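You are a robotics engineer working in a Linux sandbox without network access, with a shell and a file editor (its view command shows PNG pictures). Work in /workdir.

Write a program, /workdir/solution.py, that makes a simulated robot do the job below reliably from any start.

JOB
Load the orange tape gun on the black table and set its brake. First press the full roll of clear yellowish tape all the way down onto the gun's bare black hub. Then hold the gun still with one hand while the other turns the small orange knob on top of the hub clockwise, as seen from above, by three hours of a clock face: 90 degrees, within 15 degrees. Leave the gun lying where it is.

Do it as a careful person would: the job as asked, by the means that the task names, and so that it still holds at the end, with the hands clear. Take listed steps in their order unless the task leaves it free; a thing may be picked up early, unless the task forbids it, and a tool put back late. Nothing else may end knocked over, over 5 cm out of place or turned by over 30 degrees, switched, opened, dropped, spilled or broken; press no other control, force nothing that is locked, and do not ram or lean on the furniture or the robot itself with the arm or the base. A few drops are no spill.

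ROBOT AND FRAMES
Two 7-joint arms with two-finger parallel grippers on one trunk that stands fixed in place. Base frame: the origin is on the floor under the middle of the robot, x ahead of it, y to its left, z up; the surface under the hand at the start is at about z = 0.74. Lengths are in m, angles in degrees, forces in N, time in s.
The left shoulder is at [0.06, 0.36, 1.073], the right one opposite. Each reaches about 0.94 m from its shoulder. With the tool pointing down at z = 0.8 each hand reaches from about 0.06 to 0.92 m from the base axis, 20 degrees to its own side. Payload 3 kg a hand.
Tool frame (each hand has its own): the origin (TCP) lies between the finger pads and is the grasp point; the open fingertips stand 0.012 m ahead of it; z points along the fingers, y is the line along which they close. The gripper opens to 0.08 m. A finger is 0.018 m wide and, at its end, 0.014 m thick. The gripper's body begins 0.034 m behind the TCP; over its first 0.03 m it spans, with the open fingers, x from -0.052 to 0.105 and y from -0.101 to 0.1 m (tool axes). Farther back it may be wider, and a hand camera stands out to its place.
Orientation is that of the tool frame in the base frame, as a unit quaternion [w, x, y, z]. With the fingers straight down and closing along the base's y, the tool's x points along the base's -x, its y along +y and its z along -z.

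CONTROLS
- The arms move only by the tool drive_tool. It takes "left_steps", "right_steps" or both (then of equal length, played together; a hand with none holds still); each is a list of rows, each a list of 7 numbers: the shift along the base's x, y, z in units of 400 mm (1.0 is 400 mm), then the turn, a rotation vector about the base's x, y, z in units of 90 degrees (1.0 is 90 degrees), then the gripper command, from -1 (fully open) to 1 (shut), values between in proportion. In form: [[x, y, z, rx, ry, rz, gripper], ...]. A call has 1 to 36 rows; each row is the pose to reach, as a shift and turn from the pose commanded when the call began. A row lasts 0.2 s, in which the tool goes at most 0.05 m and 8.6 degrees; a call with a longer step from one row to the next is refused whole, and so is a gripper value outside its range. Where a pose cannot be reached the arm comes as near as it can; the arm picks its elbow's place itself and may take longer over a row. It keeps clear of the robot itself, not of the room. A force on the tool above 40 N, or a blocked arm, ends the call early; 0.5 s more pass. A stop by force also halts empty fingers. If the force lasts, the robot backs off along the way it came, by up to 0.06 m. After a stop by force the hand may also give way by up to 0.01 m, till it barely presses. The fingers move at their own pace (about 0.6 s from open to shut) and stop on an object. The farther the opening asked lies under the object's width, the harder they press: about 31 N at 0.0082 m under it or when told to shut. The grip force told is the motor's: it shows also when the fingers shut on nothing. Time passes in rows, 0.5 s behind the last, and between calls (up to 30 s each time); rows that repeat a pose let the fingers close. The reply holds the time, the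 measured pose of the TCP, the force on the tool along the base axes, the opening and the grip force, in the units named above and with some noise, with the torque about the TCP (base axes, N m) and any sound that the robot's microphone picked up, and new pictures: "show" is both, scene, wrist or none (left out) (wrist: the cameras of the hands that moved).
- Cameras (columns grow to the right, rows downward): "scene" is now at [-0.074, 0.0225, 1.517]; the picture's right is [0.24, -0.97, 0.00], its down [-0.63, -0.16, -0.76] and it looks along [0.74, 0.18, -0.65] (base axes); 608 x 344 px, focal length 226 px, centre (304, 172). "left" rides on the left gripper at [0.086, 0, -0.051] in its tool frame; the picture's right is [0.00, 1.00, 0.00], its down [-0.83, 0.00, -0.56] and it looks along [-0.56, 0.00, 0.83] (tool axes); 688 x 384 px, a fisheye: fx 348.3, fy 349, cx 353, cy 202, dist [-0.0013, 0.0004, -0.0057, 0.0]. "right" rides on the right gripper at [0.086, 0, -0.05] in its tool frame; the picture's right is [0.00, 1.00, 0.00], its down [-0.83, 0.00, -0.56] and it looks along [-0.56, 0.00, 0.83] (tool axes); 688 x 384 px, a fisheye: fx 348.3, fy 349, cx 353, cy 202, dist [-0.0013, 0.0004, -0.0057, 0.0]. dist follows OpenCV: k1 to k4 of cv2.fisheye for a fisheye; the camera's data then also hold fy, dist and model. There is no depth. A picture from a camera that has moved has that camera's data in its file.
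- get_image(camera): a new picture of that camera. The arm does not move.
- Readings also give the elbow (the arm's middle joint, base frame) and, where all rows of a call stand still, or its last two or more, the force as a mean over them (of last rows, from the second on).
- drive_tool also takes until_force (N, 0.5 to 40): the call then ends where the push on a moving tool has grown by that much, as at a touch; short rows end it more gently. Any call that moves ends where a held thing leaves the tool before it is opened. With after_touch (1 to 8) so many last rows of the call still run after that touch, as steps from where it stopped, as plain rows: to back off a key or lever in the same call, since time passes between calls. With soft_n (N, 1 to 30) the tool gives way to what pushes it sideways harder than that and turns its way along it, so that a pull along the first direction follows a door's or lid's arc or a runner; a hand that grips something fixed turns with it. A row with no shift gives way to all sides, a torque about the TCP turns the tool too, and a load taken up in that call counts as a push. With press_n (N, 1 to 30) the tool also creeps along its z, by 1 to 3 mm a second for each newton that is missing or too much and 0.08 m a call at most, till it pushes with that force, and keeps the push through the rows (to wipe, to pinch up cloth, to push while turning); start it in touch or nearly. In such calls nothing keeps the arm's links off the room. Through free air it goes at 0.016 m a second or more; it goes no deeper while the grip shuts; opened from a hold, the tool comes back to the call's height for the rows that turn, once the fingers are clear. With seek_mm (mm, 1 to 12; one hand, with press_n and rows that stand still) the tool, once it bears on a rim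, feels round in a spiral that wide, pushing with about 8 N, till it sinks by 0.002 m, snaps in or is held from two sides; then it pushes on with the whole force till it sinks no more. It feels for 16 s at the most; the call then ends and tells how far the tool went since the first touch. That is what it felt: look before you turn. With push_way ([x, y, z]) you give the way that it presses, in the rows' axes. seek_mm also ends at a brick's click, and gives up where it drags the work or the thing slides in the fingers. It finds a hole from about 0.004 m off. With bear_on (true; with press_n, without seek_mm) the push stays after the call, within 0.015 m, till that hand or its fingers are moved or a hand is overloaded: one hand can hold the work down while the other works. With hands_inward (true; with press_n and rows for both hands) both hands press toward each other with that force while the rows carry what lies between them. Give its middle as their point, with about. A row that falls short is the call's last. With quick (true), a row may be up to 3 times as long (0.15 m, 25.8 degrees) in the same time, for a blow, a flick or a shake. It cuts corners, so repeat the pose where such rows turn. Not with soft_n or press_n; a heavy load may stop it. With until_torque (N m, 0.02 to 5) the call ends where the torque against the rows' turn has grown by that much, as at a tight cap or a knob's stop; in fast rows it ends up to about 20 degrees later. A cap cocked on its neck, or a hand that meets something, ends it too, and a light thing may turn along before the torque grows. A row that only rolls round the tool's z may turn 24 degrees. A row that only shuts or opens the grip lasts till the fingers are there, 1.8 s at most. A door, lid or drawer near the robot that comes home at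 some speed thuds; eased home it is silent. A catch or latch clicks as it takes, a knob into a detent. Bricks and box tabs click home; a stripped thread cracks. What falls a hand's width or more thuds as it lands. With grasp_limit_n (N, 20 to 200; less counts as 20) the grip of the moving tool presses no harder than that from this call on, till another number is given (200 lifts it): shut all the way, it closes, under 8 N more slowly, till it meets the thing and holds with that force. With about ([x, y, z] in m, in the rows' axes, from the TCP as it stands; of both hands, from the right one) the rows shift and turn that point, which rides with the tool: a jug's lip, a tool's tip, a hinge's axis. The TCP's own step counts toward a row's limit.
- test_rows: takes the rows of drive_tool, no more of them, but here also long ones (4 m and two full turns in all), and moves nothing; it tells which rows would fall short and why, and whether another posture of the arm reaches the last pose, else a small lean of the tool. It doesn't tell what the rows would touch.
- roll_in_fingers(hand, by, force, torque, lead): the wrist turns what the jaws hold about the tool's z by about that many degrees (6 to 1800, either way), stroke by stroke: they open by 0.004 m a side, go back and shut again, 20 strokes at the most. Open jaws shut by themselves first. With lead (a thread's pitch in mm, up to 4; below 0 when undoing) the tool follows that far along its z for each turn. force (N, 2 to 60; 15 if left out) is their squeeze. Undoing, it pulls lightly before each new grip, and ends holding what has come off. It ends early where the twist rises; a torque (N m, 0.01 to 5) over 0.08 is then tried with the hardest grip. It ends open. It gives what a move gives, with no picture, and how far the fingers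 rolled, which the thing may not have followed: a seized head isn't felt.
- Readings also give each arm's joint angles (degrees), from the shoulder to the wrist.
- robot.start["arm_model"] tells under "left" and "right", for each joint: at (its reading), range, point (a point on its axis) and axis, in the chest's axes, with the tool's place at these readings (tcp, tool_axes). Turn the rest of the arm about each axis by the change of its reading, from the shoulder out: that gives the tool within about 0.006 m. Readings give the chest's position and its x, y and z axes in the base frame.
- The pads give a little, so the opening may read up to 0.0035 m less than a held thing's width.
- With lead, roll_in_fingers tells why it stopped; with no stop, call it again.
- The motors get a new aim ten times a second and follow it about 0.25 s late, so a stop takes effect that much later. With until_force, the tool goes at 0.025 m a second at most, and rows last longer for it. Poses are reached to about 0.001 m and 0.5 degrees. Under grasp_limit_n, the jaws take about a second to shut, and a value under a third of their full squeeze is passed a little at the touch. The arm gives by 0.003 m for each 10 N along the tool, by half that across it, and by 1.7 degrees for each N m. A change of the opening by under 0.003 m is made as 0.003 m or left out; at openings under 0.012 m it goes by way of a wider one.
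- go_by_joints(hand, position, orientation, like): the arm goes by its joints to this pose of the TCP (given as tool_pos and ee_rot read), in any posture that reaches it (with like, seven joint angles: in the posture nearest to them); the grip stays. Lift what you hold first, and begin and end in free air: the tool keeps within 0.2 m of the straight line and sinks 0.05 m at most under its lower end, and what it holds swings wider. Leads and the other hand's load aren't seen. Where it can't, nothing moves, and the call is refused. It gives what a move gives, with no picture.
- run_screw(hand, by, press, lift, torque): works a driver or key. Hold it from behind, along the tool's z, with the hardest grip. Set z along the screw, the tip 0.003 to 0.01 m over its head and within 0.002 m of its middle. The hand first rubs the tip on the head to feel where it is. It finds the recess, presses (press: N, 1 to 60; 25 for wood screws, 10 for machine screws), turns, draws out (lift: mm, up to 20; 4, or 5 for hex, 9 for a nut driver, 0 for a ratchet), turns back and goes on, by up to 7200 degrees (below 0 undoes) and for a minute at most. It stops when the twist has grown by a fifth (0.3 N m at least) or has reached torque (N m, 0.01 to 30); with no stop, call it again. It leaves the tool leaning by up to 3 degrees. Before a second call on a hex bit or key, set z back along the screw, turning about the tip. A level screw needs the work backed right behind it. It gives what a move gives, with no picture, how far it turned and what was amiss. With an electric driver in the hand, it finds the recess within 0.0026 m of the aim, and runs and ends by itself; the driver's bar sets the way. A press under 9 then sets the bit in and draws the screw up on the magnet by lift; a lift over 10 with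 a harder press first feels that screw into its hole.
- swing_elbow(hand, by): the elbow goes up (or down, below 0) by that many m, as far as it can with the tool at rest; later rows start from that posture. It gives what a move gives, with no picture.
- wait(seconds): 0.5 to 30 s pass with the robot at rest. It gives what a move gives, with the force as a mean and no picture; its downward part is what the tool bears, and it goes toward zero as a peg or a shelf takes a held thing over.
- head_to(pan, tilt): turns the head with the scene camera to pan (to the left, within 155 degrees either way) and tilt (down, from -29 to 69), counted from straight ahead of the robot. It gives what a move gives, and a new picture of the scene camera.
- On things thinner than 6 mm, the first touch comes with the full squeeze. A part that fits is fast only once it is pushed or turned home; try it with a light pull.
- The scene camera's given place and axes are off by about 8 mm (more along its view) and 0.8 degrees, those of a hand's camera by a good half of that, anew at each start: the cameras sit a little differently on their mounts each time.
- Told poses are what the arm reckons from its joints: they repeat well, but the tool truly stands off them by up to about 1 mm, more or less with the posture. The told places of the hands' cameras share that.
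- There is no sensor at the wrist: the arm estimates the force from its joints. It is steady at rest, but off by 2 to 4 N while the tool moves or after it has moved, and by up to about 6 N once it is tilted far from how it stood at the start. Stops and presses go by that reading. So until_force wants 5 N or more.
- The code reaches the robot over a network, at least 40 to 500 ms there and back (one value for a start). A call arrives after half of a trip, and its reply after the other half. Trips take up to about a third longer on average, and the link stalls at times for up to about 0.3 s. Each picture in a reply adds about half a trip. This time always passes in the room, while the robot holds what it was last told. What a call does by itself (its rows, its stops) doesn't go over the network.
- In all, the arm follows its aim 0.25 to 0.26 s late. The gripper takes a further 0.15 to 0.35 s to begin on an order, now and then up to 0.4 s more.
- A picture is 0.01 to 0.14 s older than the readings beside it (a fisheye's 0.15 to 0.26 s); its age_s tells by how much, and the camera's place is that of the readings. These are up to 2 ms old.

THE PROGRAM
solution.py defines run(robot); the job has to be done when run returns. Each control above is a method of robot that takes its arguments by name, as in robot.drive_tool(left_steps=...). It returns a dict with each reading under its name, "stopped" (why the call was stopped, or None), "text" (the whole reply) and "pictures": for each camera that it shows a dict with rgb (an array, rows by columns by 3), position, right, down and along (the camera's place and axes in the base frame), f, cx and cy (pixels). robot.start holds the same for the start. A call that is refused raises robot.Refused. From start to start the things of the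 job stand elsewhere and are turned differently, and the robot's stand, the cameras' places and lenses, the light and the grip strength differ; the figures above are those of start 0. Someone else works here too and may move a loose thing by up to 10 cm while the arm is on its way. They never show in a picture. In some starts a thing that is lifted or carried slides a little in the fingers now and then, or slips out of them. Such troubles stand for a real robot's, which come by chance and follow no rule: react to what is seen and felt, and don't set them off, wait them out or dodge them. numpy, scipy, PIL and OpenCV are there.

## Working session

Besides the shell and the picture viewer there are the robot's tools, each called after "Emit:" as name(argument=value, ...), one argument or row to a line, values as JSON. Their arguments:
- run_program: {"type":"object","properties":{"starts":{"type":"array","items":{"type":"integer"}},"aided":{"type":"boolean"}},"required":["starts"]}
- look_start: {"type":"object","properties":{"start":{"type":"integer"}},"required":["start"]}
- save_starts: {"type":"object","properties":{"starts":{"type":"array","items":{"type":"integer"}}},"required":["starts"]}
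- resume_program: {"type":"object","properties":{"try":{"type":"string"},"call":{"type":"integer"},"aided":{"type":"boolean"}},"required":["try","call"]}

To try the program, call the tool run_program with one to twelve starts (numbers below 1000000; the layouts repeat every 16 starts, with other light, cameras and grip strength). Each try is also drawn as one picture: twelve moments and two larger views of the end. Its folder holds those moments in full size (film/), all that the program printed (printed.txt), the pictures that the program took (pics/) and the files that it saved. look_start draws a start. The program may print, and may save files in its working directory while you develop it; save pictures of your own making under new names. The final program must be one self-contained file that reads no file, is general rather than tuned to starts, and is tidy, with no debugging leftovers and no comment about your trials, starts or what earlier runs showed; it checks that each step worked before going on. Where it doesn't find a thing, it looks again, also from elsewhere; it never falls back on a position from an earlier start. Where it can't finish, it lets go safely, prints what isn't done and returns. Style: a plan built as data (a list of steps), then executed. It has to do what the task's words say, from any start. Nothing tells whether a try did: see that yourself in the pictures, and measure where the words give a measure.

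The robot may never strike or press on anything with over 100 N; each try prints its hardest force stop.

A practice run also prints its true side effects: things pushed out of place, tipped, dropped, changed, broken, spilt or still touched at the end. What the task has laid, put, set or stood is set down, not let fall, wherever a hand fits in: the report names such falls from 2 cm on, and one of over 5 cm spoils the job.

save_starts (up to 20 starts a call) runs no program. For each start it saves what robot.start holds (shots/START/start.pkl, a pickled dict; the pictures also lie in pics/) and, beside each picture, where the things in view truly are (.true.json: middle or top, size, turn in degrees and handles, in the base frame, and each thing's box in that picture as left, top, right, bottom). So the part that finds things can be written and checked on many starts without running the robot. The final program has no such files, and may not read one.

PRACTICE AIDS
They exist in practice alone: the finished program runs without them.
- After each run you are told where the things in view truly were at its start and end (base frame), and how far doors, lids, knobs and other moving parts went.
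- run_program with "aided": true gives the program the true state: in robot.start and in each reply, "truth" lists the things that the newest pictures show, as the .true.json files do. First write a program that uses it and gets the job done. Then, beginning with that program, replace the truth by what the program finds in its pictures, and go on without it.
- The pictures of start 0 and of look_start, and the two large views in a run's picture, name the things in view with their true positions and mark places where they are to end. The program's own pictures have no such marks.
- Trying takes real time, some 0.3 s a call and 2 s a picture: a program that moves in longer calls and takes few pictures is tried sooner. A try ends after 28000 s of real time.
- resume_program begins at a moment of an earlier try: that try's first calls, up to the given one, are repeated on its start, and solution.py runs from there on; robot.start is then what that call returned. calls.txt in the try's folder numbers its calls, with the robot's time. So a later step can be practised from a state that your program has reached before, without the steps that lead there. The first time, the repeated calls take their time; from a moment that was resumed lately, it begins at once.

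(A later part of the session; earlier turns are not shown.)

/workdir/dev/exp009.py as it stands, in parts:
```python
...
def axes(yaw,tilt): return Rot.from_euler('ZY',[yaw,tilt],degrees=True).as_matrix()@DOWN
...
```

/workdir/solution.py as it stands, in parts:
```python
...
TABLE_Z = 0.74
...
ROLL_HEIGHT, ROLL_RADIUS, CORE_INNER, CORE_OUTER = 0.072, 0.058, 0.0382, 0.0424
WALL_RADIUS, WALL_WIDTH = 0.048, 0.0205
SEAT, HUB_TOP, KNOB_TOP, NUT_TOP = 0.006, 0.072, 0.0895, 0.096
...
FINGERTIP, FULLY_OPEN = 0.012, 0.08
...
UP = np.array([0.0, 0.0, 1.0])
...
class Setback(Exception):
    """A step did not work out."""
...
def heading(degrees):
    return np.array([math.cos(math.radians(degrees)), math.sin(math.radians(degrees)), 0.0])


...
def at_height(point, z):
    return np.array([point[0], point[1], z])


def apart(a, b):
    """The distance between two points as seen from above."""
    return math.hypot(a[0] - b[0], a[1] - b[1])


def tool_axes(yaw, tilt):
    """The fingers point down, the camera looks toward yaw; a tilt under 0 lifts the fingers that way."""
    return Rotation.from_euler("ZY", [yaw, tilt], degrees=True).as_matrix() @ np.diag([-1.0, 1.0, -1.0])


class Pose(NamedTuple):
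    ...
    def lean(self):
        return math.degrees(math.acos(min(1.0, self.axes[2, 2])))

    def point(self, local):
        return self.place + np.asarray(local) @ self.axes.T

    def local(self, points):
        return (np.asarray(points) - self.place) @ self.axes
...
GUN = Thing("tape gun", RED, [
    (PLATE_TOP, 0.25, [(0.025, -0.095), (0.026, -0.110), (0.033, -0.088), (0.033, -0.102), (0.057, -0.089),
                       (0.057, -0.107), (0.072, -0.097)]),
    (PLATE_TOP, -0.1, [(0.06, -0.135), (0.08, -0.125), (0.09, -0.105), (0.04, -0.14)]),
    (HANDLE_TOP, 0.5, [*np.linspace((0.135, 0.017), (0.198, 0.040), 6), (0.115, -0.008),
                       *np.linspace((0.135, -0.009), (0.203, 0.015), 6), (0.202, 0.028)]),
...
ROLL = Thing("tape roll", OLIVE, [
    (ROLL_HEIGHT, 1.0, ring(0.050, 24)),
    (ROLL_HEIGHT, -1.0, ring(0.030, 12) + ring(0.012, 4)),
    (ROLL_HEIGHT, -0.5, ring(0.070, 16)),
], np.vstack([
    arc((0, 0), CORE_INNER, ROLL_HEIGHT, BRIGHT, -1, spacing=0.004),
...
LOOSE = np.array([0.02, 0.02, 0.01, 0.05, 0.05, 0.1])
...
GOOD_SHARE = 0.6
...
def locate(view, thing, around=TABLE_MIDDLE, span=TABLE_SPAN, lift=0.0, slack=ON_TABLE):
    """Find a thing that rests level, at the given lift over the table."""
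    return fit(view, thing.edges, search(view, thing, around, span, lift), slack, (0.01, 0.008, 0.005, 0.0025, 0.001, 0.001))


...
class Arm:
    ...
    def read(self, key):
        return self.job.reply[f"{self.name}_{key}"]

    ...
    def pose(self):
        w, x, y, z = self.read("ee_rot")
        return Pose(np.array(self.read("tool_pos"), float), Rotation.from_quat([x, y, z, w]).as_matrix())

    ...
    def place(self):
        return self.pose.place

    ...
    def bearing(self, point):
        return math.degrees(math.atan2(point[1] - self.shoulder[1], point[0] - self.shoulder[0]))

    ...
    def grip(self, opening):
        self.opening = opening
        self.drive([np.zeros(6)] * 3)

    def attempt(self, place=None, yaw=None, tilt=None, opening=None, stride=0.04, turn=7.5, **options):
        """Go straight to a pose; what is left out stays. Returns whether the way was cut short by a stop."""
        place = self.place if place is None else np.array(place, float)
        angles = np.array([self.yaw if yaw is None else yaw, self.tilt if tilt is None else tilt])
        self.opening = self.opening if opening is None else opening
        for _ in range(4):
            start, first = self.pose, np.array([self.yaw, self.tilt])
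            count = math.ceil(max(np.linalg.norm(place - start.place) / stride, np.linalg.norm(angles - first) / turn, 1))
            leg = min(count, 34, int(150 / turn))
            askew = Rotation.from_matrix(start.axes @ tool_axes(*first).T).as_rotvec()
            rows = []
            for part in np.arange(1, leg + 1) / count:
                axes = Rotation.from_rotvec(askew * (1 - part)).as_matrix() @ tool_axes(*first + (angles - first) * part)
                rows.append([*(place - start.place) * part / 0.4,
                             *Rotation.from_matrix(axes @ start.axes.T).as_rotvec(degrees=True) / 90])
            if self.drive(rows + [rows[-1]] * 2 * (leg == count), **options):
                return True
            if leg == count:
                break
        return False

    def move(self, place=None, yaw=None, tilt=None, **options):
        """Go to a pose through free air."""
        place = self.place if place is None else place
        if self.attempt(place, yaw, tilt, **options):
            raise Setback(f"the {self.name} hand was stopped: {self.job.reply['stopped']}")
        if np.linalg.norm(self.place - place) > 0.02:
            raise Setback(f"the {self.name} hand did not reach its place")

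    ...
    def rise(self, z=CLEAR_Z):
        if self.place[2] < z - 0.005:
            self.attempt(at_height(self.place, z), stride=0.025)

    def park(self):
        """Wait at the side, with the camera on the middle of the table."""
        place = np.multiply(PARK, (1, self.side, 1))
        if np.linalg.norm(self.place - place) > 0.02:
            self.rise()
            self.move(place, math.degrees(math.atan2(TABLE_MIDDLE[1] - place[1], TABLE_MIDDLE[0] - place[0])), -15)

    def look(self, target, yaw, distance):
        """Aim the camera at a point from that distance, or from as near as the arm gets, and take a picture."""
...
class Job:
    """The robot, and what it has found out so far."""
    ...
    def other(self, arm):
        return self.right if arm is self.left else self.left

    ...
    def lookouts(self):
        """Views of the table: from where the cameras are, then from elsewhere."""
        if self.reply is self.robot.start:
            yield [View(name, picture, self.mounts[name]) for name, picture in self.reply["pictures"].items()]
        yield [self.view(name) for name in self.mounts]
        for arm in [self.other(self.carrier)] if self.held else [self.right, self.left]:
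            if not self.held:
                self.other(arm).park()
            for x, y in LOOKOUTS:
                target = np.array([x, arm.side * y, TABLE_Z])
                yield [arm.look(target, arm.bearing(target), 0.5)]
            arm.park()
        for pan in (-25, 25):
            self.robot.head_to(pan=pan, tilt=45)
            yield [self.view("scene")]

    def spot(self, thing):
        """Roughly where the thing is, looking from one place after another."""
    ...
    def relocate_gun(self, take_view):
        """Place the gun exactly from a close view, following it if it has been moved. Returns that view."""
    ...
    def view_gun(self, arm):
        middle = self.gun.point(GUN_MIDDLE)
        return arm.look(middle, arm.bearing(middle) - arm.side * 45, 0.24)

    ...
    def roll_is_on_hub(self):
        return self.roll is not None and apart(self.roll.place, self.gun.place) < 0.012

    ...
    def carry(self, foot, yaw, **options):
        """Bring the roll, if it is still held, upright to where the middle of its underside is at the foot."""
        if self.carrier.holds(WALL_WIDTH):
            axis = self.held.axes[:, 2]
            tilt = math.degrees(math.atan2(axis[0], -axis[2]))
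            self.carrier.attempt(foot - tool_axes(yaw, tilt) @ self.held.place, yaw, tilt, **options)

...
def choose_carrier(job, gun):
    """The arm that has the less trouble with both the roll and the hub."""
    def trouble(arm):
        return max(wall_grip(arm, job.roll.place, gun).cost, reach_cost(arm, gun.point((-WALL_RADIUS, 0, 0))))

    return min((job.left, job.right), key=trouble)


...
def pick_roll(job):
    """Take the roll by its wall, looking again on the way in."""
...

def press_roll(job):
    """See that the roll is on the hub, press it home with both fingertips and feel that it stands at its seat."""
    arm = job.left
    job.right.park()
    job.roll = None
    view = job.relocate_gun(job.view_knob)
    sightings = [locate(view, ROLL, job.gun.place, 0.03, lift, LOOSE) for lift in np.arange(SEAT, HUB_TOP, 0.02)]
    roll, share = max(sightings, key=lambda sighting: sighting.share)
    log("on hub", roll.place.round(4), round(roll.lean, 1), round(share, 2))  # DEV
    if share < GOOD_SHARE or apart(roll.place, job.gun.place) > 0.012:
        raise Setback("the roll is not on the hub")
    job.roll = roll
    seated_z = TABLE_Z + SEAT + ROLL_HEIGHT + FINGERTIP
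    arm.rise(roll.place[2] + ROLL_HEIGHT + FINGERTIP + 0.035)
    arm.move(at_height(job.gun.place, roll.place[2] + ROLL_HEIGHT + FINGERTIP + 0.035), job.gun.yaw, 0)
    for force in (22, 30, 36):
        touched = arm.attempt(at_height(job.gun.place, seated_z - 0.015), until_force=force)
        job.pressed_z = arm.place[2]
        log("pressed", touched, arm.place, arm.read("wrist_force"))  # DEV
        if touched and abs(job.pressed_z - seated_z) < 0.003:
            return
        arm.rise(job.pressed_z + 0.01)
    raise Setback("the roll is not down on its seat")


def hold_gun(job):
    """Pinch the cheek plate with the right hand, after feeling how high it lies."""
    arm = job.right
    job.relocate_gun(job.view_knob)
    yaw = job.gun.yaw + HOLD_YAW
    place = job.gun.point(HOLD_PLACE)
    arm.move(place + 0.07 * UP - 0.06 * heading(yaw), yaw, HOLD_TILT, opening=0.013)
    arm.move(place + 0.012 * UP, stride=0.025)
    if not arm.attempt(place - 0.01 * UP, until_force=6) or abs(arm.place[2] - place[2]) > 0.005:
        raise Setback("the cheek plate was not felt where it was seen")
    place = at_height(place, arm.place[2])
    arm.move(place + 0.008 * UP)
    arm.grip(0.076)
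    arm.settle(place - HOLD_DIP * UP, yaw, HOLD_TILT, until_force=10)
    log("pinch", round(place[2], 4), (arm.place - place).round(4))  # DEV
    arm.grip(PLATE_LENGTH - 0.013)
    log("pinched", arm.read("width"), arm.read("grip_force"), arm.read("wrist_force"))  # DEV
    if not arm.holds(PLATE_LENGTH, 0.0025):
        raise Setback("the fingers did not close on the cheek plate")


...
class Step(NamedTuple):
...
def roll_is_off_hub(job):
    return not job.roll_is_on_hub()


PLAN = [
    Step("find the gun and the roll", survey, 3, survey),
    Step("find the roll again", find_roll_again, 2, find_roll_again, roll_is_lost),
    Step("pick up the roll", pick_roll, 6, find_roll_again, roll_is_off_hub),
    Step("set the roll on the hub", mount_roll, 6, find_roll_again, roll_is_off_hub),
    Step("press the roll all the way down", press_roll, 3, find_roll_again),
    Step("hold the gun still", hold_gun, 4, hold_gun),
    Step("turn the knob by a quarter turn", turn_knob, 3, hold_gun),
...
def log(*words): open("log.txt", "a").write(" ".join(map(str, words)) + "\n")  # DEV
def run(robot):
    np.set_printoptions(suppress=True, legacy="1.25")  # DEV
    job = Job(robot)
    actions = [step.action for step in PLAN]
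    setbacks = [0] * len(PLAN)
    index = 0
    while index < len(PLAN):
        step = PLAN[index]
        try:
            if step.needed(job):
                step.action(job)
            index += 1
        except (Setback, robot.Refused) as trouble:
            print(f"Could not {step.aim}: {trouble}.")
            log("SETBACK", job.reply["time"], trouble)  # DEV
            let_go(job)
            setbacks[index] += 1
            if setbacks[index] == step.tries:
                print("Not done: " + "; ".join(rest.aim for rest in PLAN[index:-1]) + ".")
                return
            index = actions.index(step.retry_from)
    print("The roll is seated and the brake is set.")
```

View /workdir/dev/m33.png

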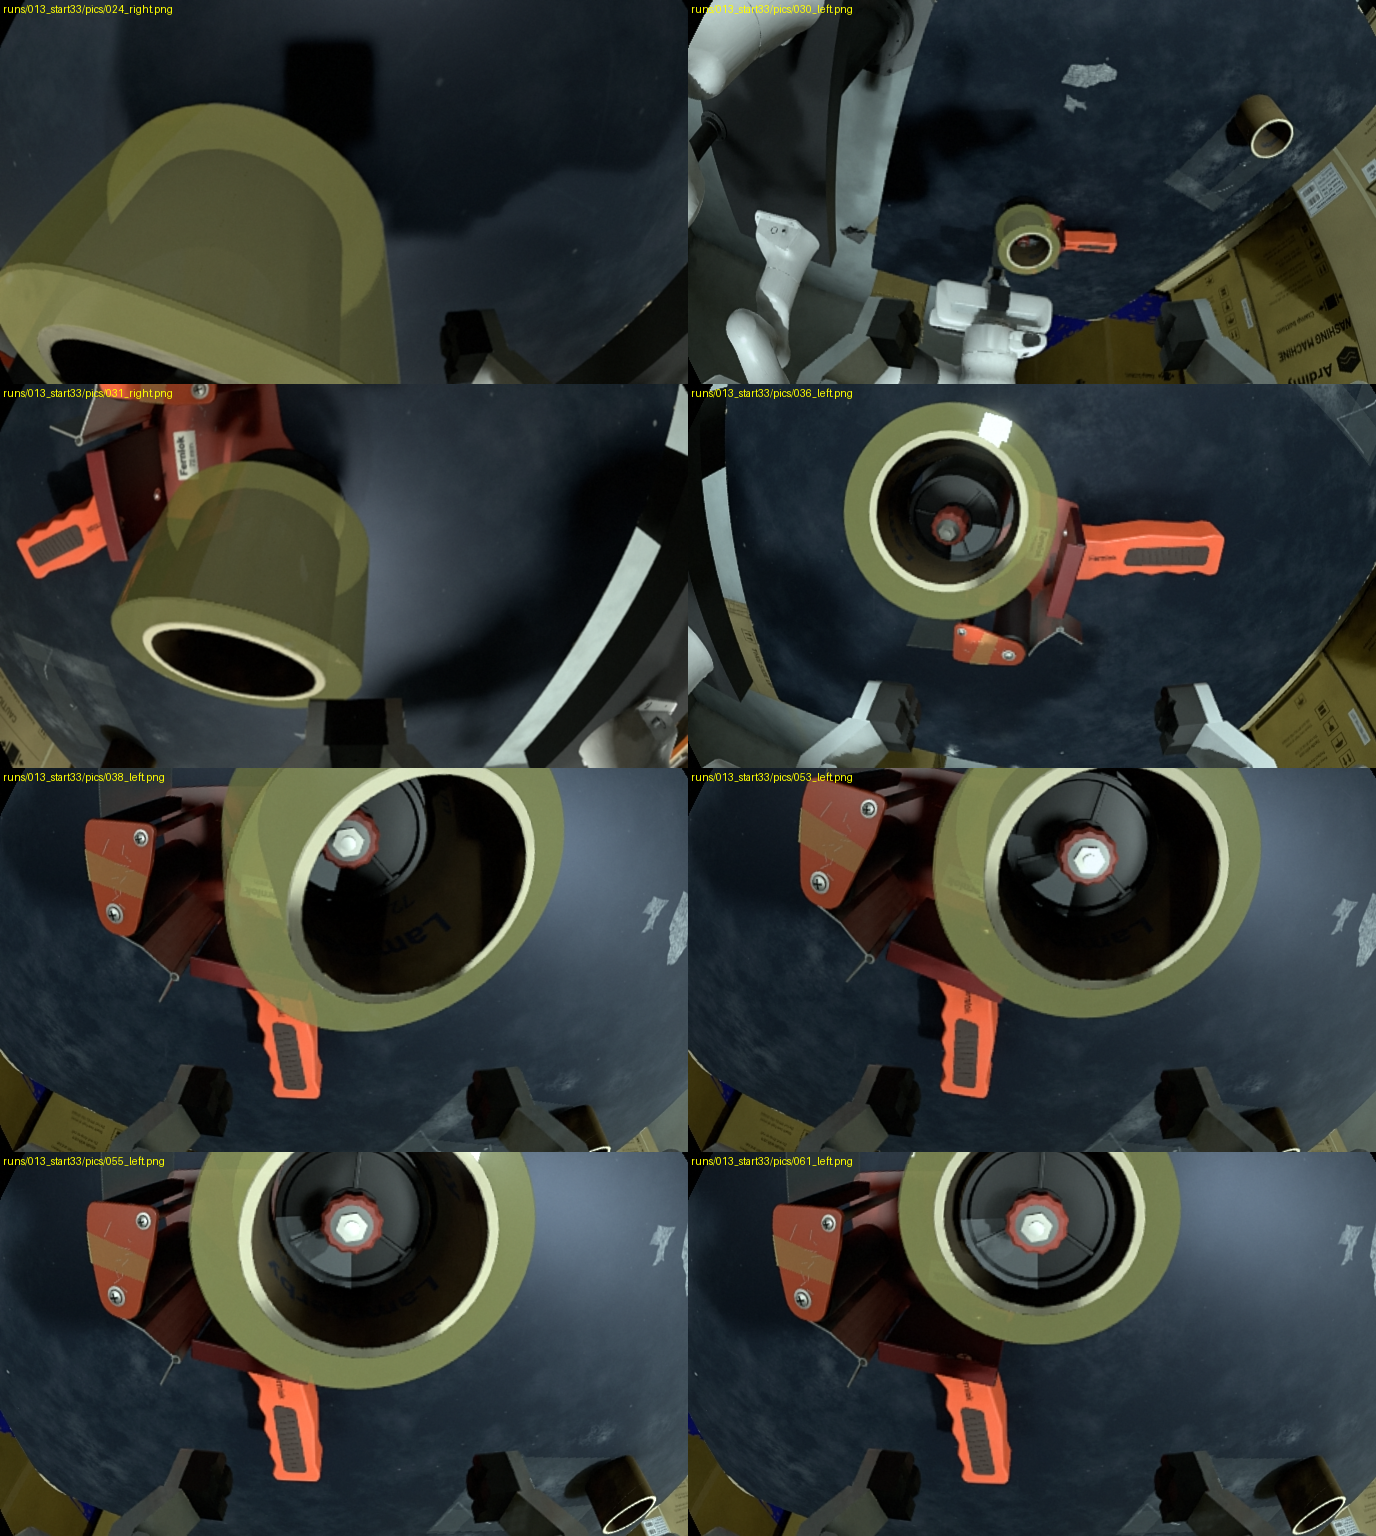

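```bash
cd /workdir && for d in runs/013_start*; do echo "== $d"; grep -E "held|handle|lowered|on hub|pressed|pinch |nut|STOP|SETBACK|spot tape roll|^roll [lr]" $d/log.txt | cut -c1-130; done | head -170
```

```text
== runs/013_start32
spot tape roll [ 0.811 -0.274  0.738] 1 [0.93, 0.97, 0.98]
roll right [ 0.8123 -0.2843  0.7401] 0.99 0 0.71
roll low [ 0.8122 -0.2844  0.7401] 0.95 [ 0.7645 -0.2891  0.7872]
held [ 0.0004 -0.0479  0.0474] [ 0.0001 -0.0478  0.0471] 0.4 0.88
handle right [ 0.0001  0.0003 -0.0002] 0.98
lowered [ 0.0005 -0.0007  0.0395] [0.6007 0.1152 0.8267] [0.8, 0.8, -2.3] 0.0205
on hub [0.6467 0.1197 0.7472] 0.6 0.95
pressed True [0.6482 0.1205 0.8307] [-2.0, 1.0, 3.0]
pinch 0.8384 [-0.     -0.0004 -0.004 ]
nut 89.2 0.52 0.54
== runs/013_start33
spot tape roll [ 0.548 -0.145  0.746] 1 [0.98, 0.96, 0.99]
roll right [ 0.5479 -0.1615  0.7405] 1.0 0 0.49
roll low [ 0.5468 -0.1617  0.7405] 0.97 [ 0.5037 -0.1807  0.7867]
STOP right 44.0 [0.5502 0.0664 0.9047] stopped in row 11 (right hand): the held thing left the tool; the commanded pose is now th
SETBACK 44.0 the roll slipped out of the fingers
spot tape roll [0.599 0.073 0.787] 13 [0.74, 0.1, 0.73]
on hub [0.5985 0.0709 0.7951] 21.6 0.95
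pressed True [0.6012 0.0673 0.84  ] [0.3, 0.7, -0.6]
pressed False [0.6007 0.0672 0.8258] [-1.7, -3.9, 20.7]
pressed False [0.6002 0.0697 0.8255] [-4.2, -2.0, 25.7]
SETBACK 74.1 the roll is not down on its seat
on hub [0.5977 0.0878 0.7803] 8.1 0.99
pressed True [0.5986 0.0898 0.8313] [-2.1, 0.2, 0.7]
pinch 0.8388 [-0.0009 -0.0006 -0.0044]
nut 89.3 0.52 0.51
== runs/013_start34
spot tape roll [ 0.762 -0.158  0.734] 1 [0.12, 1.0, 0.98]
roll right [ 0.767  -0.1588  0.74  ] 0.96 0 0.68
roll low [ 0.767  -0.1584  0.74  ] 0.94 [ 0.7207 -0.1722  0.787 ]
held [-0.     -0.0478  0.0473] [ 0.     -0.0463  0.0469] 0.4 0.85
handle right [-0.0014 -0.0005 -0.0003] 0.94
lowered [ 0.0006 -0.0001  0.0403] [0.5519 0.1662 0.8271] [3.2, 1.2, -3.8] 0.0207
on hub [0.5991 0.174  0.7477] 1.3 0.87
pressed True [0.5992 0.1742 0.8307] [-1.4, 0.8, 0.4]
pinch 0.8388 [ 0.0001 -0.0003 -0.0038]
nut 89.6 0.48 0.55
== runs/013_start36
spot tape roll [0.488 0.072 0.745] 2 [0.9, 0.17, 0.94]
roll left [0.4835 0.066  0.7406] 0.99 0 0.47
roll low [0.4833 0.0652 0.741 ] 0.99 [0.4435 0.0926 0.7868]
held [0.0006 0.0482 0.0468] [-0.0013  0.0485  0.0452] 0.6 0.87
handle left [ 0.0013 -0.0005  0.0002] 1.0
lowered [ 0.0004 -0.      0.0426] [0.6002 0.1659 0.8278] [-0.5, -0.2, -0.8] 0.0205
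on hub [0.6495 0.172  0.7474] 1.1 1.0
pressed True [0.6497 0.1729 0.8307] [-0.7, 0.4, 3.1]
pinch 0.8394 [ 0.0004  0.0003 -0.0037]
nut 89.3 0.52 0.45
== runs/013_start37
spot tape roll [ 0.725 -0.244  0.744] 0 [0.91, 0.98, 0.91]
roll right [ 0.7311 -0.2455  0.7401] 0.99 0 0.63
roll low [ 0.7307 -0.2454  0.7404] 0.94 [ 0.6839 -0.2539  0.7868]
held [-0.0006 -0.0478  0.0471] [ 0.0003 -0.0469  0.0464] 0.5 0.89
handle right [ 0.001   0.0005 -0.0002] 0.96
lowered [0.0001 0.0006 0.0407] [0.5502 0.1153 0.8269] [-0.2, 0.7, -3.4] 0.0207
on hub [0.5959 0.1208 0.7468] 1.1 0.99
pressed True [0.5956 0.1205 0.831 ] [0.0, -1.6, -0.4]
pinch 0.8384 [ 0.0002  0.0004 -0.0034]
nut 88.6 0.51 0.49
== runs/013_start38
spot tape roll [ 0.53  -0.229  0.743] 4 [0.96, 0.92, 0.87]
roll right [ 0.5352 -0.215   0.74  ] 0.97 0 0.44
roll low [ 0.5353 -0.2148  0.74  ] 0.83 [ 0.4897 -0.2276  0.7879]
held [ 0.0004 -0.0474  0.0479] [-0.0013 -0.0459  0.0703] 1.3 0.8
handle right [-0.0003 -0.0003 -0.0003] 0.96
lowered [-0.0006 -0.0001  0.017 ] [0.5003 0.1157 0.8274] [0.7, 0.5, -3.0] 0.0205
on hub [0.5465 0.1223 0.7474] 1.0 0.92
pressed True [0.547  0.1219 0.8305] [1.1, -0.8, 2.2]
pinch 0.8384 [ 0.0002 -0.0001 -0.0039]
nut 89.3 0.56 0.56
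== runs/013_start40
spot tape roll [ 0.492 -0.097  0.742] 0 [0.98, 0.99, 0.97]
roll left [ 0.4965 -0.0937  0.7405] 0.99 0 0.58
roll low [ 0.4965 -0.0936  0.7405] 0.85 [ 0.4634 -0.0588  0.787 ]
held [0.0001 0.0481 0.0471] [-0.0007  0.0481  0.0462] 0.9 0.78
handle left [ 0.0001 -0.0011  0.0002] 1.0
lowered [ 0.0007 -0.0001  0.0412] [0.5504 0.1648 0.8274] [1.0, 0.0, -2.5] 0.0205
on hub [0.5966 0.1702 0.7465] 1.2 0.98
pressed True [0.5971 0.1699 0.8301] [-0.9, 0.1, 2.5]
pinch 0.8388 [ 0.0001 -0.0001 -0.0041]
nut 88.5 0.5 0.46
== runs/013_start41
spot tape roll [ 0.45  -0.174  0.765] 0 [1.0, 0.22, 0.9]
roll left [ 0.4711 -0.1714  0.7406] 1.0 0 0.61
roll left [ 0.4707 -0.171   0.7409] 1.0 0 0.62
roll low [ 0.4704 -0.1712  0.7413] 1.0 [ 0.4407 -0.133   0.7872]
held [0.0007 0.0485 0.0474] [0.0004 0.0464 0.048 ] 0.8 0.92
handle left [0.0006 0.0002 0.0002] 1.0
lowered [ 0.0006 -0.0007  0.039 ] [0.5511 0.0634 0.8269] [1.0, -1.0, -3.5] 0.0204
on hub [0.5978 0.0696 0.7473] 1.2 0.93
pressed True [0.5978 0.0698 0.8308] [-0.1, -0.8, 2.1]
pinch 0.8388 [-0.0005 -0.0004 -0.0035]
nut 90.3 0.59 0.57
== runs/013_start42
spot tape roll [ 0.581 -0.068  0.748] 0 [0.98, 0.98, 0.99]
roll left [ 0.5903 -0.0815  0.7408] 1.0 0 0.63
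roll low [ 0.5899 -0.0814  0.7412] 0.93 [ 0.5533 -0.051   0.7868]
held [0.     0.0478 0.0469] [-0.0002  0.0471  0.0454] 0.5 0.88
handle left [ 0.0033 -0.0014  0.0003] 0.98
lowered [ 0.0008 -0.      0.0427] [0.5514 0.2149 0.8279] [-0.6, 0.3, 0.4] 0.0206
on hub [0.5986 0.2214 0.747 ] 0.6 0.94
pressed True [0.5989 0.2204 0.831 ] [1.3, -0.4, 1.9]
pinch 0.8389 [-0.0006 -0.     -0.0038]
nut 89.6 0.58 0.64
== runs/013_start43
spot tape roll [ 0.588 -0.155  0.754] 4 [1.0, 1.0, 0.99]
roll right [ 0.5704 -0.1573  0.7401] 1.0 0 0.52
roll low [ 0.5702 -0.1572  0.7406] 0.97 [ 0.5259 -0.175   0.787 ]
held [-0.0004 -0.048   0.0469] [-0.0012 -0.0477  0.0466] 0.1 1.0
handle right [ 0.0004  0.0009 -0.0002] 0.98
lowered [-0.0002 -0.0005  0.0404] [0.5999 0.0638 0.827 ] [0.9, 2.3, -4.3] 0.0206
on hub [0.6465 0.069  0.7469] 0.3 0.96
pressed True [0.6464 0.0681 0.8311] [0.1, 0.9, 2.7]
pinch 0.839 [ 0.      0.0006 -0.0028]
nut 89.8 0.61 0.59
== runs/013_start45
spot tape roll [ 0.533 -0.208  0.733] 1 [0.96, 0.93, 0.98]
roll left [ 0.5235 -0.2196  0.7405] 0.99 0 0.69
roll low [ 0.5236 -0.2201  0.7409] 0.83 [ 0.4932 -0.1818  0.7869]
held [-0.0007  0.0484  0.0473] [0.0008 0.0476 0.0465] 0.1 0.86
handle left [0.0003 0.0003 0.0001] 1.0
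lowered [ 0.     -0.0004  0.0406] [0.6496 0.1138 0.8269] [0.2, -2.4, -2.5] 0.0205
on hub [0.6967 0.1207 0.7469] 0.5 0.99
pressed True [0.6978 0.1203 0.8306] [-0.9, -1.9, -0.1]
pinch 0.8391 [ 0.0004  0.0001 -0.0036]
nut 89.9 0.57 0.54
== runs/013_start47
spot tape roll [ 0.525 -0.169  0.761] 2 [1.0, 0.97, 0.95]
roll left [ 0.5537 -0.1664  0.7403] 0.98 0 0.66
roll left [ 0.5538 -0.1666  0.7403] 1.0 0 0.67
roll low [ 0.5535 -0.1669  0.7405] 0.87 [ 0.5212 -0.1316  0.7866]
held [-0.0007  0.0479  0.0468] [0.0009 0.047  0.0465] 0.5 0.78
handle left [0.     0.0012 0.    ] 1.0
lowered [0.     0.0002 0.0406] [0.6002 0.1136 0.827 ] [0.7, 0.5, -2.4] 0.0203
on hub [0.647  0.1195 0.7466] 1.0 0.97
pressed True [0.6475 0.1187 0.831 ] [-1.0, 1.1, 1.7]
pinch 0.839 [ 0.0008 -0.0002 -0.0036]
nut 90.4 0.54 0.55
```

```bash
cd /workdir && cp solution.py dev/solution_013.py && python3 - <<'EOF'
s = open('solution.py').read()

old = s[s.index('def press_roll(job):'):s.index('def hold_gun(job):')]
new = '''def inspect_hub(job):
    """See that the roll is on the hub, and how it sits there."""
    job.right.park()
    job.roll = None
    view = job.relocate_gun(lambda: job.view_gun(job.left))
    sightings = [locate(view, ROLL, job.gun.place, 0.04, lift, LOOSE) for lift in np.arange(SEAT, HUB_TOP, 0.02)]
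    roll, share = max(sightings, key=lambda sighting: sighting.share)
    log("on hub", roll.place.round(4), round(roll.lean, 1), round(share, 2))  # DEV
    if share < GOOD_SHARE or apart(roll.place, job.gun.place) > 0.012:
        raise Setback("the roll is not on the hub")
    job.roll = roll


def level_roll(job):
    """Ease a roll that is caught askew upright, with the shut fingertips on the high side of its rim."""
    arm, roll = job.left, job.roll
    uphill = roll.axes[2] * (1, 1, 0) / np.linalg.norm(roll.axes[2, :2])
    rim = roll.point(WALL_RADIUS * uphill + ROLL_HEIGHT * UP)
    foot = at_height(job.gun.place, roll.point(-CORE_INNER * uphill)[2])
    upright = foot + WALL_RADIUS * heading(roll.lean_way + 180) + ROLL_HEIGHT * UP
    arm.move(rim + (FINGERTIP + 0.03) * UP, job.gun.yaw, 0, opening=0)
    if not arm.attempt(rim + FINGERTIP * UP, until_force=15):
        arm.attempt(upright + FINGERTIP * UP, until_force=15)
    log("levelled", rim.round(3), upright.round(3), arm.place, arm.read("wrist_force"))  # DEV
    arm.rise(rim[2] + FINGERTIP + 0.02)
    inspect_hub(job)
    if roll_is_askew(job):
        raise Setback("the roll still sits askew")


def press_roll(job):
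    """Press the roll home with both fingertips, and feel that it stands at its seat."""
    arm = job.left
    seated_z = TABLE_Z + SEAT + ROLL_HEIGHT + FINGERTIP
    arm.move(at_height(job.gun.place, job.roll.place[2] + ROLL_HEIGHT + FINGERTIP + 0.035), job.gun.yaw, 0)
    for force in (22, 30, 36):
        touched = arm.attempt(at_height(job.gun.place, seated_z - 0.015), until_force=force)
        job.pressed_z = arm.place[2]
        log("pressed", touched, arm.place, arm.read("wrist_force"))  # DEV
        if touched and abs(job.pressed_z - seated_z) < 0.003:
            return
        if job.pressed_z < seated_z:
            break
        arm.rise(job.pressed_z + 0.01)
    raise Setback("the roll is not down on its seat")


'''
s = s.replace(old, new)

s = s.replace('''        return math.degrees(math.acos(min(1.0, self.axes[2, 2])))
''', '''        return math.degrees(math.acos(min(1.0, self.axes[2, 2])))

    @property
    def lean_way(self):
        return math.degrees(math.atan2(self.axes[1, 2], self.axes[0, 2]))
''')

s = s.replace('''    return not job.roll_is_on_hub()

''', '''    return not job.roll_is_on_hub()


def roll_is_askew(job):
    return job.roll.lean > 6

''')
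s = s.replace('''    Step("press the roll all the way down", press_roll, 3, find_roll_again),
''', '''    Step("see the roll on the hub", inspect_hub, 4, find_roll_again),
    Step("ease the roll upright", level_roll, 4, inspect_hub, roll_is_askew),
    Step("press the roll all the way down", press_roll, 3, inspect_hub),
''')
s = s.replace('''            count = math.ceil(max(np.linalg.norm(place - start.place) / stride, np.linalg.norm(angles - first) / turn, 1))
            leg = min(count, 34, int(150 / turn))
            askew = Rotation.from_matrix(start.axes @ tool_axes(*first).T).as_rotvec()
''', '''            askew = Rotation.from_matrix(start.axes @ tool_axes(*first).T).as_rotvec()
            swing = np.linalg.norm(angles - first) + math.degrees(np.linalg.norm(askew))
            count = math.ceil(max(np.linalg.norm(place - start.place) / stride, swing / turn, 1))
            leg = min(count, 34, int(150 / turn))
''')
open('solution.py', 'w').write(s)
EOF
python3 -c "import ast;ast.parse(open('/workdir/solution.py').read())"; cat runs/013_start33/calls.txt | sed -n 1,8p
```

```text
1 4.2 s drive_tool
2 6.8 s drive_tool
3 6.9 s get_image
4 10.3 s drive_tool
5 10.4 s get_image
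6 13.7 s drive_tool
7 13.9 s get_image
8 18.0 s drive_tool
```

Emit:
resume_program(
  try="013_start33",
  call=27,
)

```text
start 33: the program crashed; ended at 51 s after 0 calls; force stops 0; side effects: none; picture: runs/014_start33/film.png
truly, at the start (base frame, m): clear tape roll middle [0.547, -0.162, 0.776], turned 98.0 degrees; orange tape gun hub top [0.597, 0.072, 0.746], turned -90.0 degrees; orange tape gun middle [0.687, 0.034, 0.782], turned -90.0 degrees; orange gun brake knob middle [0.597, 0.072, 0.823], turned to 0.0 degrees (shut 0.0, open 180.0); orange gun hub spring middle [0.615, 0.103, 0.778], slid to -0.0 (shut 0.0, open 0.004); third clear tape length middle [0.497, -0.135, 0.776], turned to 0.0 degrees (shut 0.0, open 140.0); orange gun hub middle [0.597, 0.071, 0.777], turned to -0.0 degrees (shut 0.0, open 360.0); second clear tape length middle [0.51, -0.118, 0.776], turned to -0.0 degrees (shut 0.0, open 140.0); first clear tape length middle [0.529, -0.108, 0.776], turned to -0.0 degrees (shut 0.0, open 140.0); orange gun wiper middle [0.596, -0.047, 0.782], turned to 0.0 degrees (shut -20.0, open 50.0); orange gun tape guide middle [0.688, -0.008, 0.786], turned to -0.2 degrees (shut 0.0, open 38.0); orange gun roller middle [0.661, -0.026, 0.782], turned to -0.0 degrees (shut 0.0, open 360.0)
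truly, at the end (base frame, m): clear tape roll middle [0.599, 0.085, 0.827], turned 80.0 degrees; orange tape gun hub top [0.598, 0.071, 0.746], turned -90.0 degrees; orange tape gun middle [0.689, 0.034, 0.782], turned -90.0 degrees; orange gun brake knob middle [0.598, 0.071, 0.823], turned to 0.0 degrees (shut 0.0, open 180.0)
truly, parts that move: orange gun brake knob turns from 0 (shut) to 180 (open) degrees: 0 at the start, 0 to 0 on the way, 0 at the end; orange gun hub spring slides from 0 (shut) to 4 (open) mm: -0 at the start, -0 to 4 on the way, 4 at the end; third clear tape length turns from 0 (shut) to 140 (open) degrees: 0 at the start, -0.1 to 0 on the way, -0 at the end; orange gun hub turns from 0 (shut) to 360 (open) degrees: -0 at the start, -0 to 0.7 on the way, 0.7 at the end; second clear tape length turns from 0 (shut) to 140 (open) degrees: -0 at the start, -0.1 to -0 on the way, -0 at the end; first clear tape length turns from 0 (shut) to 140 (open) degrees: -0 at the start, -0.1 to -0 on the way, -0 at the end; orange gun wiper turns from -20 (shut) to 50 (open) degrees: 0 at the start, -0.1 to 0 on the way, -0.1 at the end; orange gun tape guide turns from 0 (shut) to 38 (open) degrees: -0.2 at the start, -0.2 to -0.2 on the way, -0.2 at the end
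Traceback (most recent call last):
  File "solution.py", line 867, in run
    step.action(job)
    ~~~~~~~~~~~^^^^^
  File "solution.py", line 607, in survey
    gun = job.spot(GUN)
  File "solution.py", line 529, in spot
    best = max(sightings, key=lambda sighting: sighting.share)
ValueError: max() iterable argument is empty
```

```bash
cd /workdir && python3 - <<'EOF'
s = open('solution.py').read()
s = s.replace('''        if self.reply is self.robot.start:
''', '''        if self.reply is self.robot.start and self.reply["pictures"]:
''')
open('solution.py', 'w').write(s)
EOF
```

```text
(no output)
```

Emit:
resume_program(
  try="013_start33",
  call=27,
)

```text
start 33: the program ran to its end; ended at 117 s after 56 calls; force stops 0; side effects: none; picture: runs/015_start33/film.png
truly, at the start (base frame, m): clear tape roll middle [0.547, -0.162, 0.776], turned 98.0 degrees; orange tape gun hub top [0.597, 0.072, 0.746], turned -90.0 degrees; orange tape gun middle [0.687, 0.034, 0.782], turned -90.0 degrees; orange gun brake knob middle [0.597, 0.072, 0.823], turned to 0.0 degrees (shut 0.0, open 180.0); orange gun hub spring middle [0.615, 0.103, 0.778], slid to -0.0 (shut 0.0, open 0.004); third clear tape length middle [0.497, -0.135, 0.776], turned to 0.0 degrees (shut 0.0, open 140.0); orange gun hub middle [0.597, 0.071, 0.777], turned to -0.0 degrees (shut 0.0, open 360.0); second clear tape length middle [0.51, -0.118, 0.776], turned to -0.0 degrees (shut 0.0, open 140.0); first clear tape length middle [0.529, -0.108, 0.776], turned to -0.0 degrees (shut 0.0, open 140.0); orange gun wiper middle [0.596, -0.047, 0.782], turned to 0.0 degrees (shut -20.0, open 50.0); orange gun tape guide middle [0.688, -0.008, 0.786], turned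 to -0.2 degrees (shut 0.0, open 38.0); orange gun roller middle [0.661, -0.026, 0.782], turned to -0.0 degrees (shut 0.0, open 360.0)
truly, at the end (base frame, m): clear tape roll middle [0.599, 0.085, 0.827], turned 80.0 degrees; orange tape gun hub top [0.598, 0.071, 0.746], turned -90.0 degrees; orange tape gun middle [0.689, 0.034, 0.782], turned -90.0 degrees; orange gun brake knob middle [0.598, 0.071, 0.823], turned to 0.0 degrees (shut 0.0, open 180.0); orange gun hub spring middle [0.614, 0.099, 0.778], slid to 0.004 (shut 0.0, open 0.004); orange gun hub middle [0.598, 0.071, 0.777], turned to 0.7 degrees (shut 0.0, open 360.0); orange gun tape guide middle [0.69, -0.008, 0.786], turned to -0.2 degrees (shut 0.0, open 38.0); orange gun roller middle [0.663, -0.026, 0.782], turned to 0.1 degrees (shut 0.0, open 360.0); orange gun wiper middle [0.598, -0.047, 0.782], turned to -0.1 degrees (shut -20.0, open 50.0)
truly, parts that move: orange gun brake knob turns from 0 (shut) to 180 (open) degrees: 0 at the start, 0 to 0 on the way, 0 at the end; orange gun hub spring slides from 0 (shut) to 4 (open) mm: -0 at the start, -0 to 4 on the way, 4 at the end; third clear tape length turns from 0 (shut) to 140 (open) degrees: 0 at the start, 0 to 0 on the way, 0 at the end; orange gun hub turns from 0 (shut) to 360 (open) degrees: -0 at the start, -0 to 0.7 on the way, 0.7 at the end; second clear tape length turns from 0 (shut) to 140 (open) degrees: -0 at the start, -0 to -0 on the way, -0 at the end; first clear tape length turns from 0 (shut) to 140 (open) degrees: -0 at the start, -0 to -0 on the way, -0 at the end; orange gun wiper turns from -20 (shut) to 50 (open) degrees: 0 at the start, -0.1 to 0 on the way, -0.1 at the end; orange gun tape guide turns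 from 0 (shut) to 38 (open) degrees: -0.2 at the start, -0.2 to -0.2 on the way, -0.2 at the end
Could not pick up the roll: the roll is not where it was seen.
Could not pick up the roll: the roll is not where it was seen.
Could not pick up the roll: the roll is not where it was seen.
Could not pick up the roll: the roll is not where it was seen.
Could not pick up the roll: the roll is not where it was seen.
Could not pick up the roll: the roll is not where it was seen.
Not done: pick up the roll; set the roll on the hub; see the roll on the hub; ease the roll upright; press the roll all the way down; hold the gun still; turn the knob by a quarter turn.
```

```bash
cd /workdir && cat runs/015_start33/log.txt | head -20; ls runs/015_start33/pics | head -40; cat dev/geo.py | head -40
```

```text
spot tape gun [0.598 0.072 0.738] 1 [0.8, 0.76, 0.77]
spot tape roll [0.624 0.098 0.769] 17 [0.61, 0.2, 0.98]
surveyed 6 [0.5994 0.0715 0.74  ] 0.03 0.0009
roll left [0.6039 0.0874 0.7401] 0.09 -10 0.78
SETBACK 82.8 the roll is not where it was seen
spot tape roll [0.622 0.097 0.77 ] 17 [0.1, 0.19, 0.96]
gun left [0.5995 0.0714 0.7401] -0.08 1.0
roll left [0.6042 0.086  0.74  ] 0.08 -10 0.78
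SETBACK 89.6 the roll is not where it was seen
spot tape roll [0.618 0.097 0.773] 17 [0.09, 0.19, 0.96]
gun left [0.5997 0.0715 0.7403] -0.1 1.0
roll left [0.6051 0.0855 0.7399] 0.08 -10 0.79
SETBACK 96.5 the roll is not where it was seen
spot tape roll [0.625 0.097 0.767] 18 [0.1, 0.16, 0.96]
gun left [0.5998 0.0715 0.7404] -0.11 1.0
roll left [0.6037 0.0878 0.7401] 0.11 -10 0.78
SETBACK 103.1 the roll is not where it was seen
spot tape roll [0.624 0.097 0.768] 17 [0.08, 0.16, 0.98]
gun left [0.5997 0.0715 0.7402] -0.07 1.0
roll left [0.6044 0.0877 0.7401] 0.07 -10 0.78
036_left.json
036_left.png
038_right.json
038_right.png
039_scene.json
039_scene.png
040_left.json
040_left.png
041_right.json
041_right.png
042_scene.json
042_scene.png
044_right.json
044_right.png
047_right.json
047_right.png
050_right.json
050_right.png
054_left.json
054_left.png
056_left.json
056_left.png
059_left.json
059_left.png
061_left.json
061_left.png
062_left.json
062_left.png
063_right.json
063_right.png
064_scene.json
064_scene.png
066_left.json
066_left.png
069_left.json
069_left.png
070_left.json
070_left.png
071_right.json
071_right.png
import json, numpy as np, cv2
from PIL import Image
def load(path):
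    path=path.replace('.png','').replace('.json','')
    p=json.load(open(path+'.json'))
    for k in ['position','right','down','along','dist']:
        if k in p: p[k]=np.array(p[k],float)
    p['rgb']=np.array(Image.open(path+'.png').convert('RGB'))
    return p
def project(p,P):
    P=np.asarray(P,float); d=P-p['position']
    x=d@p['right']; y=d@p['down']; z=d@p['along']
    if p.get('model')=='fisheye':
        r=np.hypot(x,y); th=np.arctan2(r,z); k=p['dist']
        td=th*(1+k[0]*th**2+k[1]*th**4+k[2]*th**6+k[3]*th**8); s=td/np.maximum(r,1e-9)
        return np.stack([p['cx']+p['f']*x*s,p['cy']+p['fy']*y*s],-1)
    return np.stack([p['cx']+p['f']*x/z,p['cy']+p['f']*y/z],-1)
def ray(p,uv):
    uv=np.asarray(uv,float); a=(uv[...,0]-p['cx'])/p['f']; b=(uv[...,1]-p['cy'])/p.get('fy',p['f'])
    if p.get('model')=='fisheye':
        td=np.hypot(a,b); th=td.copy(); k=p['dist']
        for _ in range(8): th=td/(1+k[0]*th**2+k[1]*th**4+k[2]*th**6+k[3]*th**8)
        s=np.sin(th)/np.maximum(td,1e-9); a,b,c=a*s,b*s,np.cos(th)
    else: c=np.ones_like(a)
    d=a[...,None]*p['right']+b[...,None]*p['down']+c[...,None]*p['along']
    return d/np.linalg.norm(d,axis=-1,keepdims=True)
def ortho(p,c,z,half,res):
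    n=int(round(2*half/res)); t=(np.arange(n)-(n-1)/2)*res
    X,Y=np.meshgrid(c[0]-t,c[1]-t,indexing='ij')   # up = +x, left = +y
    uv=project(p,np.stack([X,Y,np.full_like(X,z)],-1)).astype(np.float32)
    return cv2.remap(p['rgb'],uv[...,0],uv[...,1],cv2.INTER_CUBIC)
def gam(im,g=0.55): return (255*(im/255.)**g).astype(np.uint8)
```

```bash
cd /workdir && cp solution.py dev/work.py && python3 - <<'EOF'
s = open('dev/work.py').read()
s = s[:s.index('def run(robot):')]
s += '''
def run(robot):
    np.set_printoptions(suppress=True, legacy="1.25")
    job = Job(robot)
    rng = np.random.default_rng(int(np.asarray(robot.start["pictures"]["scene"]["rgb"]).sum()))
    def truth(name, reply):
        return [t for t in reply["truth"] if name in str(t)]
    gun = job.spot(GUN); job.roll = job.spot(ROLL)
    arm = choose_carrier(job, gun); job.other(arm).park(); job.gun = gun
    job.relocate_gun(lambda: job.view_gun(arm))
    pick_roll(job)
    arm = job.carrier
    over = (NUT_TOP + 0.012) * UP
    arm.rise(arm.place[2] + over[2])
    yaw = job.gun.yaw + 8 - arm.side * 90
    foot = arm.pose.point(job.held.place)
    goal = job.gun.point(over)
    way = (goal - foot) / np.linalg.norm(goal - foot)
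    short = rng.uniform(0.015, 0.19)
    job.carry(goal - way * short, yaw, stride=0.03)
    job.held = None
    arm.grip(WALL_WIDTH + 0.006)
    arm.rise(1.0)
    arm.park()
    print("short", round(short, 3), arm.name)
    job.view("left"); job.view("right")
    reply = robot.get_image(camera="scene")
    import json
    json.dump(reply["truth"], open("truth.json", "w"), default=str)
    items = reply["truth"]
    items = items.values() if isinstance(items, dict) else items
    mid = [t for t in items if "tape roll" in json.dumps(t, default=str)]
    print(str(mid)[:200])
    if mid:
        target = np.array(mid[0]["middle"])
        arm = min((job.left, job.right), key=lambda a: apart(a.shoulder, target))
        for swing in (-45, 45):
            arm.look(target, arm.bearing(target) + swing, 0.3)
'''
open('solution.py', 'w').write(s)
EOF
cat shots/0/pics/000_scene.true.json | head -30
```

```text
{"time_s": 0.0, "things": [{"name": "clear tape roll", "centre": [0.812, -0.285, 0.776], "size": [0.116, 0.116, 0.072], "yaw": -54.0, "tilt": 0, "foot_top_z": [0.74, 0.812], "box": [394, 169, 424, 197]}, {"name": "orange tape gun hub", "top": [0.647, 0.122, 0.746], "size": [0.122, 0.122], "yaw": -90.0}, {"name": "orange tape gun", "centre": [0.737, 0.084, 0.782], "size": [0.164, 0.241, 0.084], "yaw": -90.0, "tilt": 0, "foot_top_z": [0.74, 0.825], "box": [318, 161, 347, 200]}, {"name": "orange gun brake knob", "centre": [0.647, 0.122, 0.823], "handles": [[0.647, 0.122, 0.824]], "moves": "turns", "axis": [0.0, 0.0, -1.0], "pivot": [0.647, 0.122, 0.74], "now": 0.0, "shut_open": [0.0, 180.0]}, {"name": "orange gun wiper", "centre": [0.646, 0.003, 0.782], "moves": "turns", "axis": [0.0, 0.0, -1.0], "pivot": [0.667, 0.008, 0.78], "now": 0.0, "shut_open": [-20.0, 50.0]}, {"name":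 "orange gun hub spring", "centre": [0.665, 0.153, 0.778], "moves": "slides", "axis": [-0.5, -0.87, 0.0], "now": -0.0, "shut_open": [0.0, 0.004]}, {"name": "orange gun hub", "centre": [0.647, 0.121, 0.777], "moves": "turns", "axis": [0.0, 0.0, 1.0], "pivot": [0.647, 0.122, 0.74], "now": -0.0, "shut_open": [0.0, 360.0], "box": [309, 181, 328, 204]}, {"name": "clear tape end", "centre": [0.776, -0.24, 0.776], "handles": [[0.772, -0.242, 0.79]], "moves": "turns", "axis": [0.0, 0.0, -1.0], "pivot": [0.785, -0.234, 0.776], "now": 0.0, "shut_open": [0.0, 140.0]}, {"name": "orange gun roller", "centre": [0.711, 0.024, 0.782], "moves": "turns", "axis": [0.0, 0.0, 1.0], "pivot": [0.711, 0.024, 0.74], "now": -0.0, "shut_open": [0.0, 360.0], "box": [339, 179, 347, 193]}, {"name": "eighth clear tape length", "centre": [0.795, -0.23, 0.776], "moves": "turns", "axis": [0.0, 0.0, -1.0], "pivot": [0.806, -0.227, 0.776], "now": 0.0, "shut_open": [0.0, 140.0]}, {"name": "orange gun tape guide", "centre": [0.738, 0.042, 0.786], "handles": [[0.761, 0.049, 0.808]], "moves": "turns", "axis": [0.0, 0.0, 1.0], "pivot": [0.744, 0.057, 0.78], "now": -0.2, "shut_open": [0.0, 38.0], "box": [335, 172, 342, 186]}, {"name": "seventh clear tape length", "centre": [0.816, -0.228, 0.776], "moves": "turns", "axis": [0.0, 0.0, -1.0], "pivot": [0.827, -0.229, 0.776], "now": 0.0, "shut_open": [0.0, 140.0]}, {"name": "sixth clear tape length", "centre": [0.837, -0.233, 0.776], "moves": "turns", "axis": [0.0, 0.0, -1.0], "pivot": [0.847, -0.238, 0.776], "now": 0.0, "shut_open": [0.0, 140.0]}]}
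```

```bash
cd /workdir && python3 - <<'EOF'
s = open('solution.py').read()
a = s.index('    items = reply["truth"]')
s = s[:a] + '''    items = reply["truth"]
    items = items["things"] if isinstance(items, dict) else items
    mid = [t for t in items if t["name"] == "clear tape roll"]
    print(mid)
    if mid:
        target = np.array(mid[0]["centre"])
        arm = min((job.left, job.right), key=lambda a: apart(a.shoulder, target))
        for swing in (-45, 45):
            arm.look(target, arm.bearing(target) + swing, 0.3)
'''
open('solution.py', 'w').write(s)
EOF
```

```text
(no output)
```

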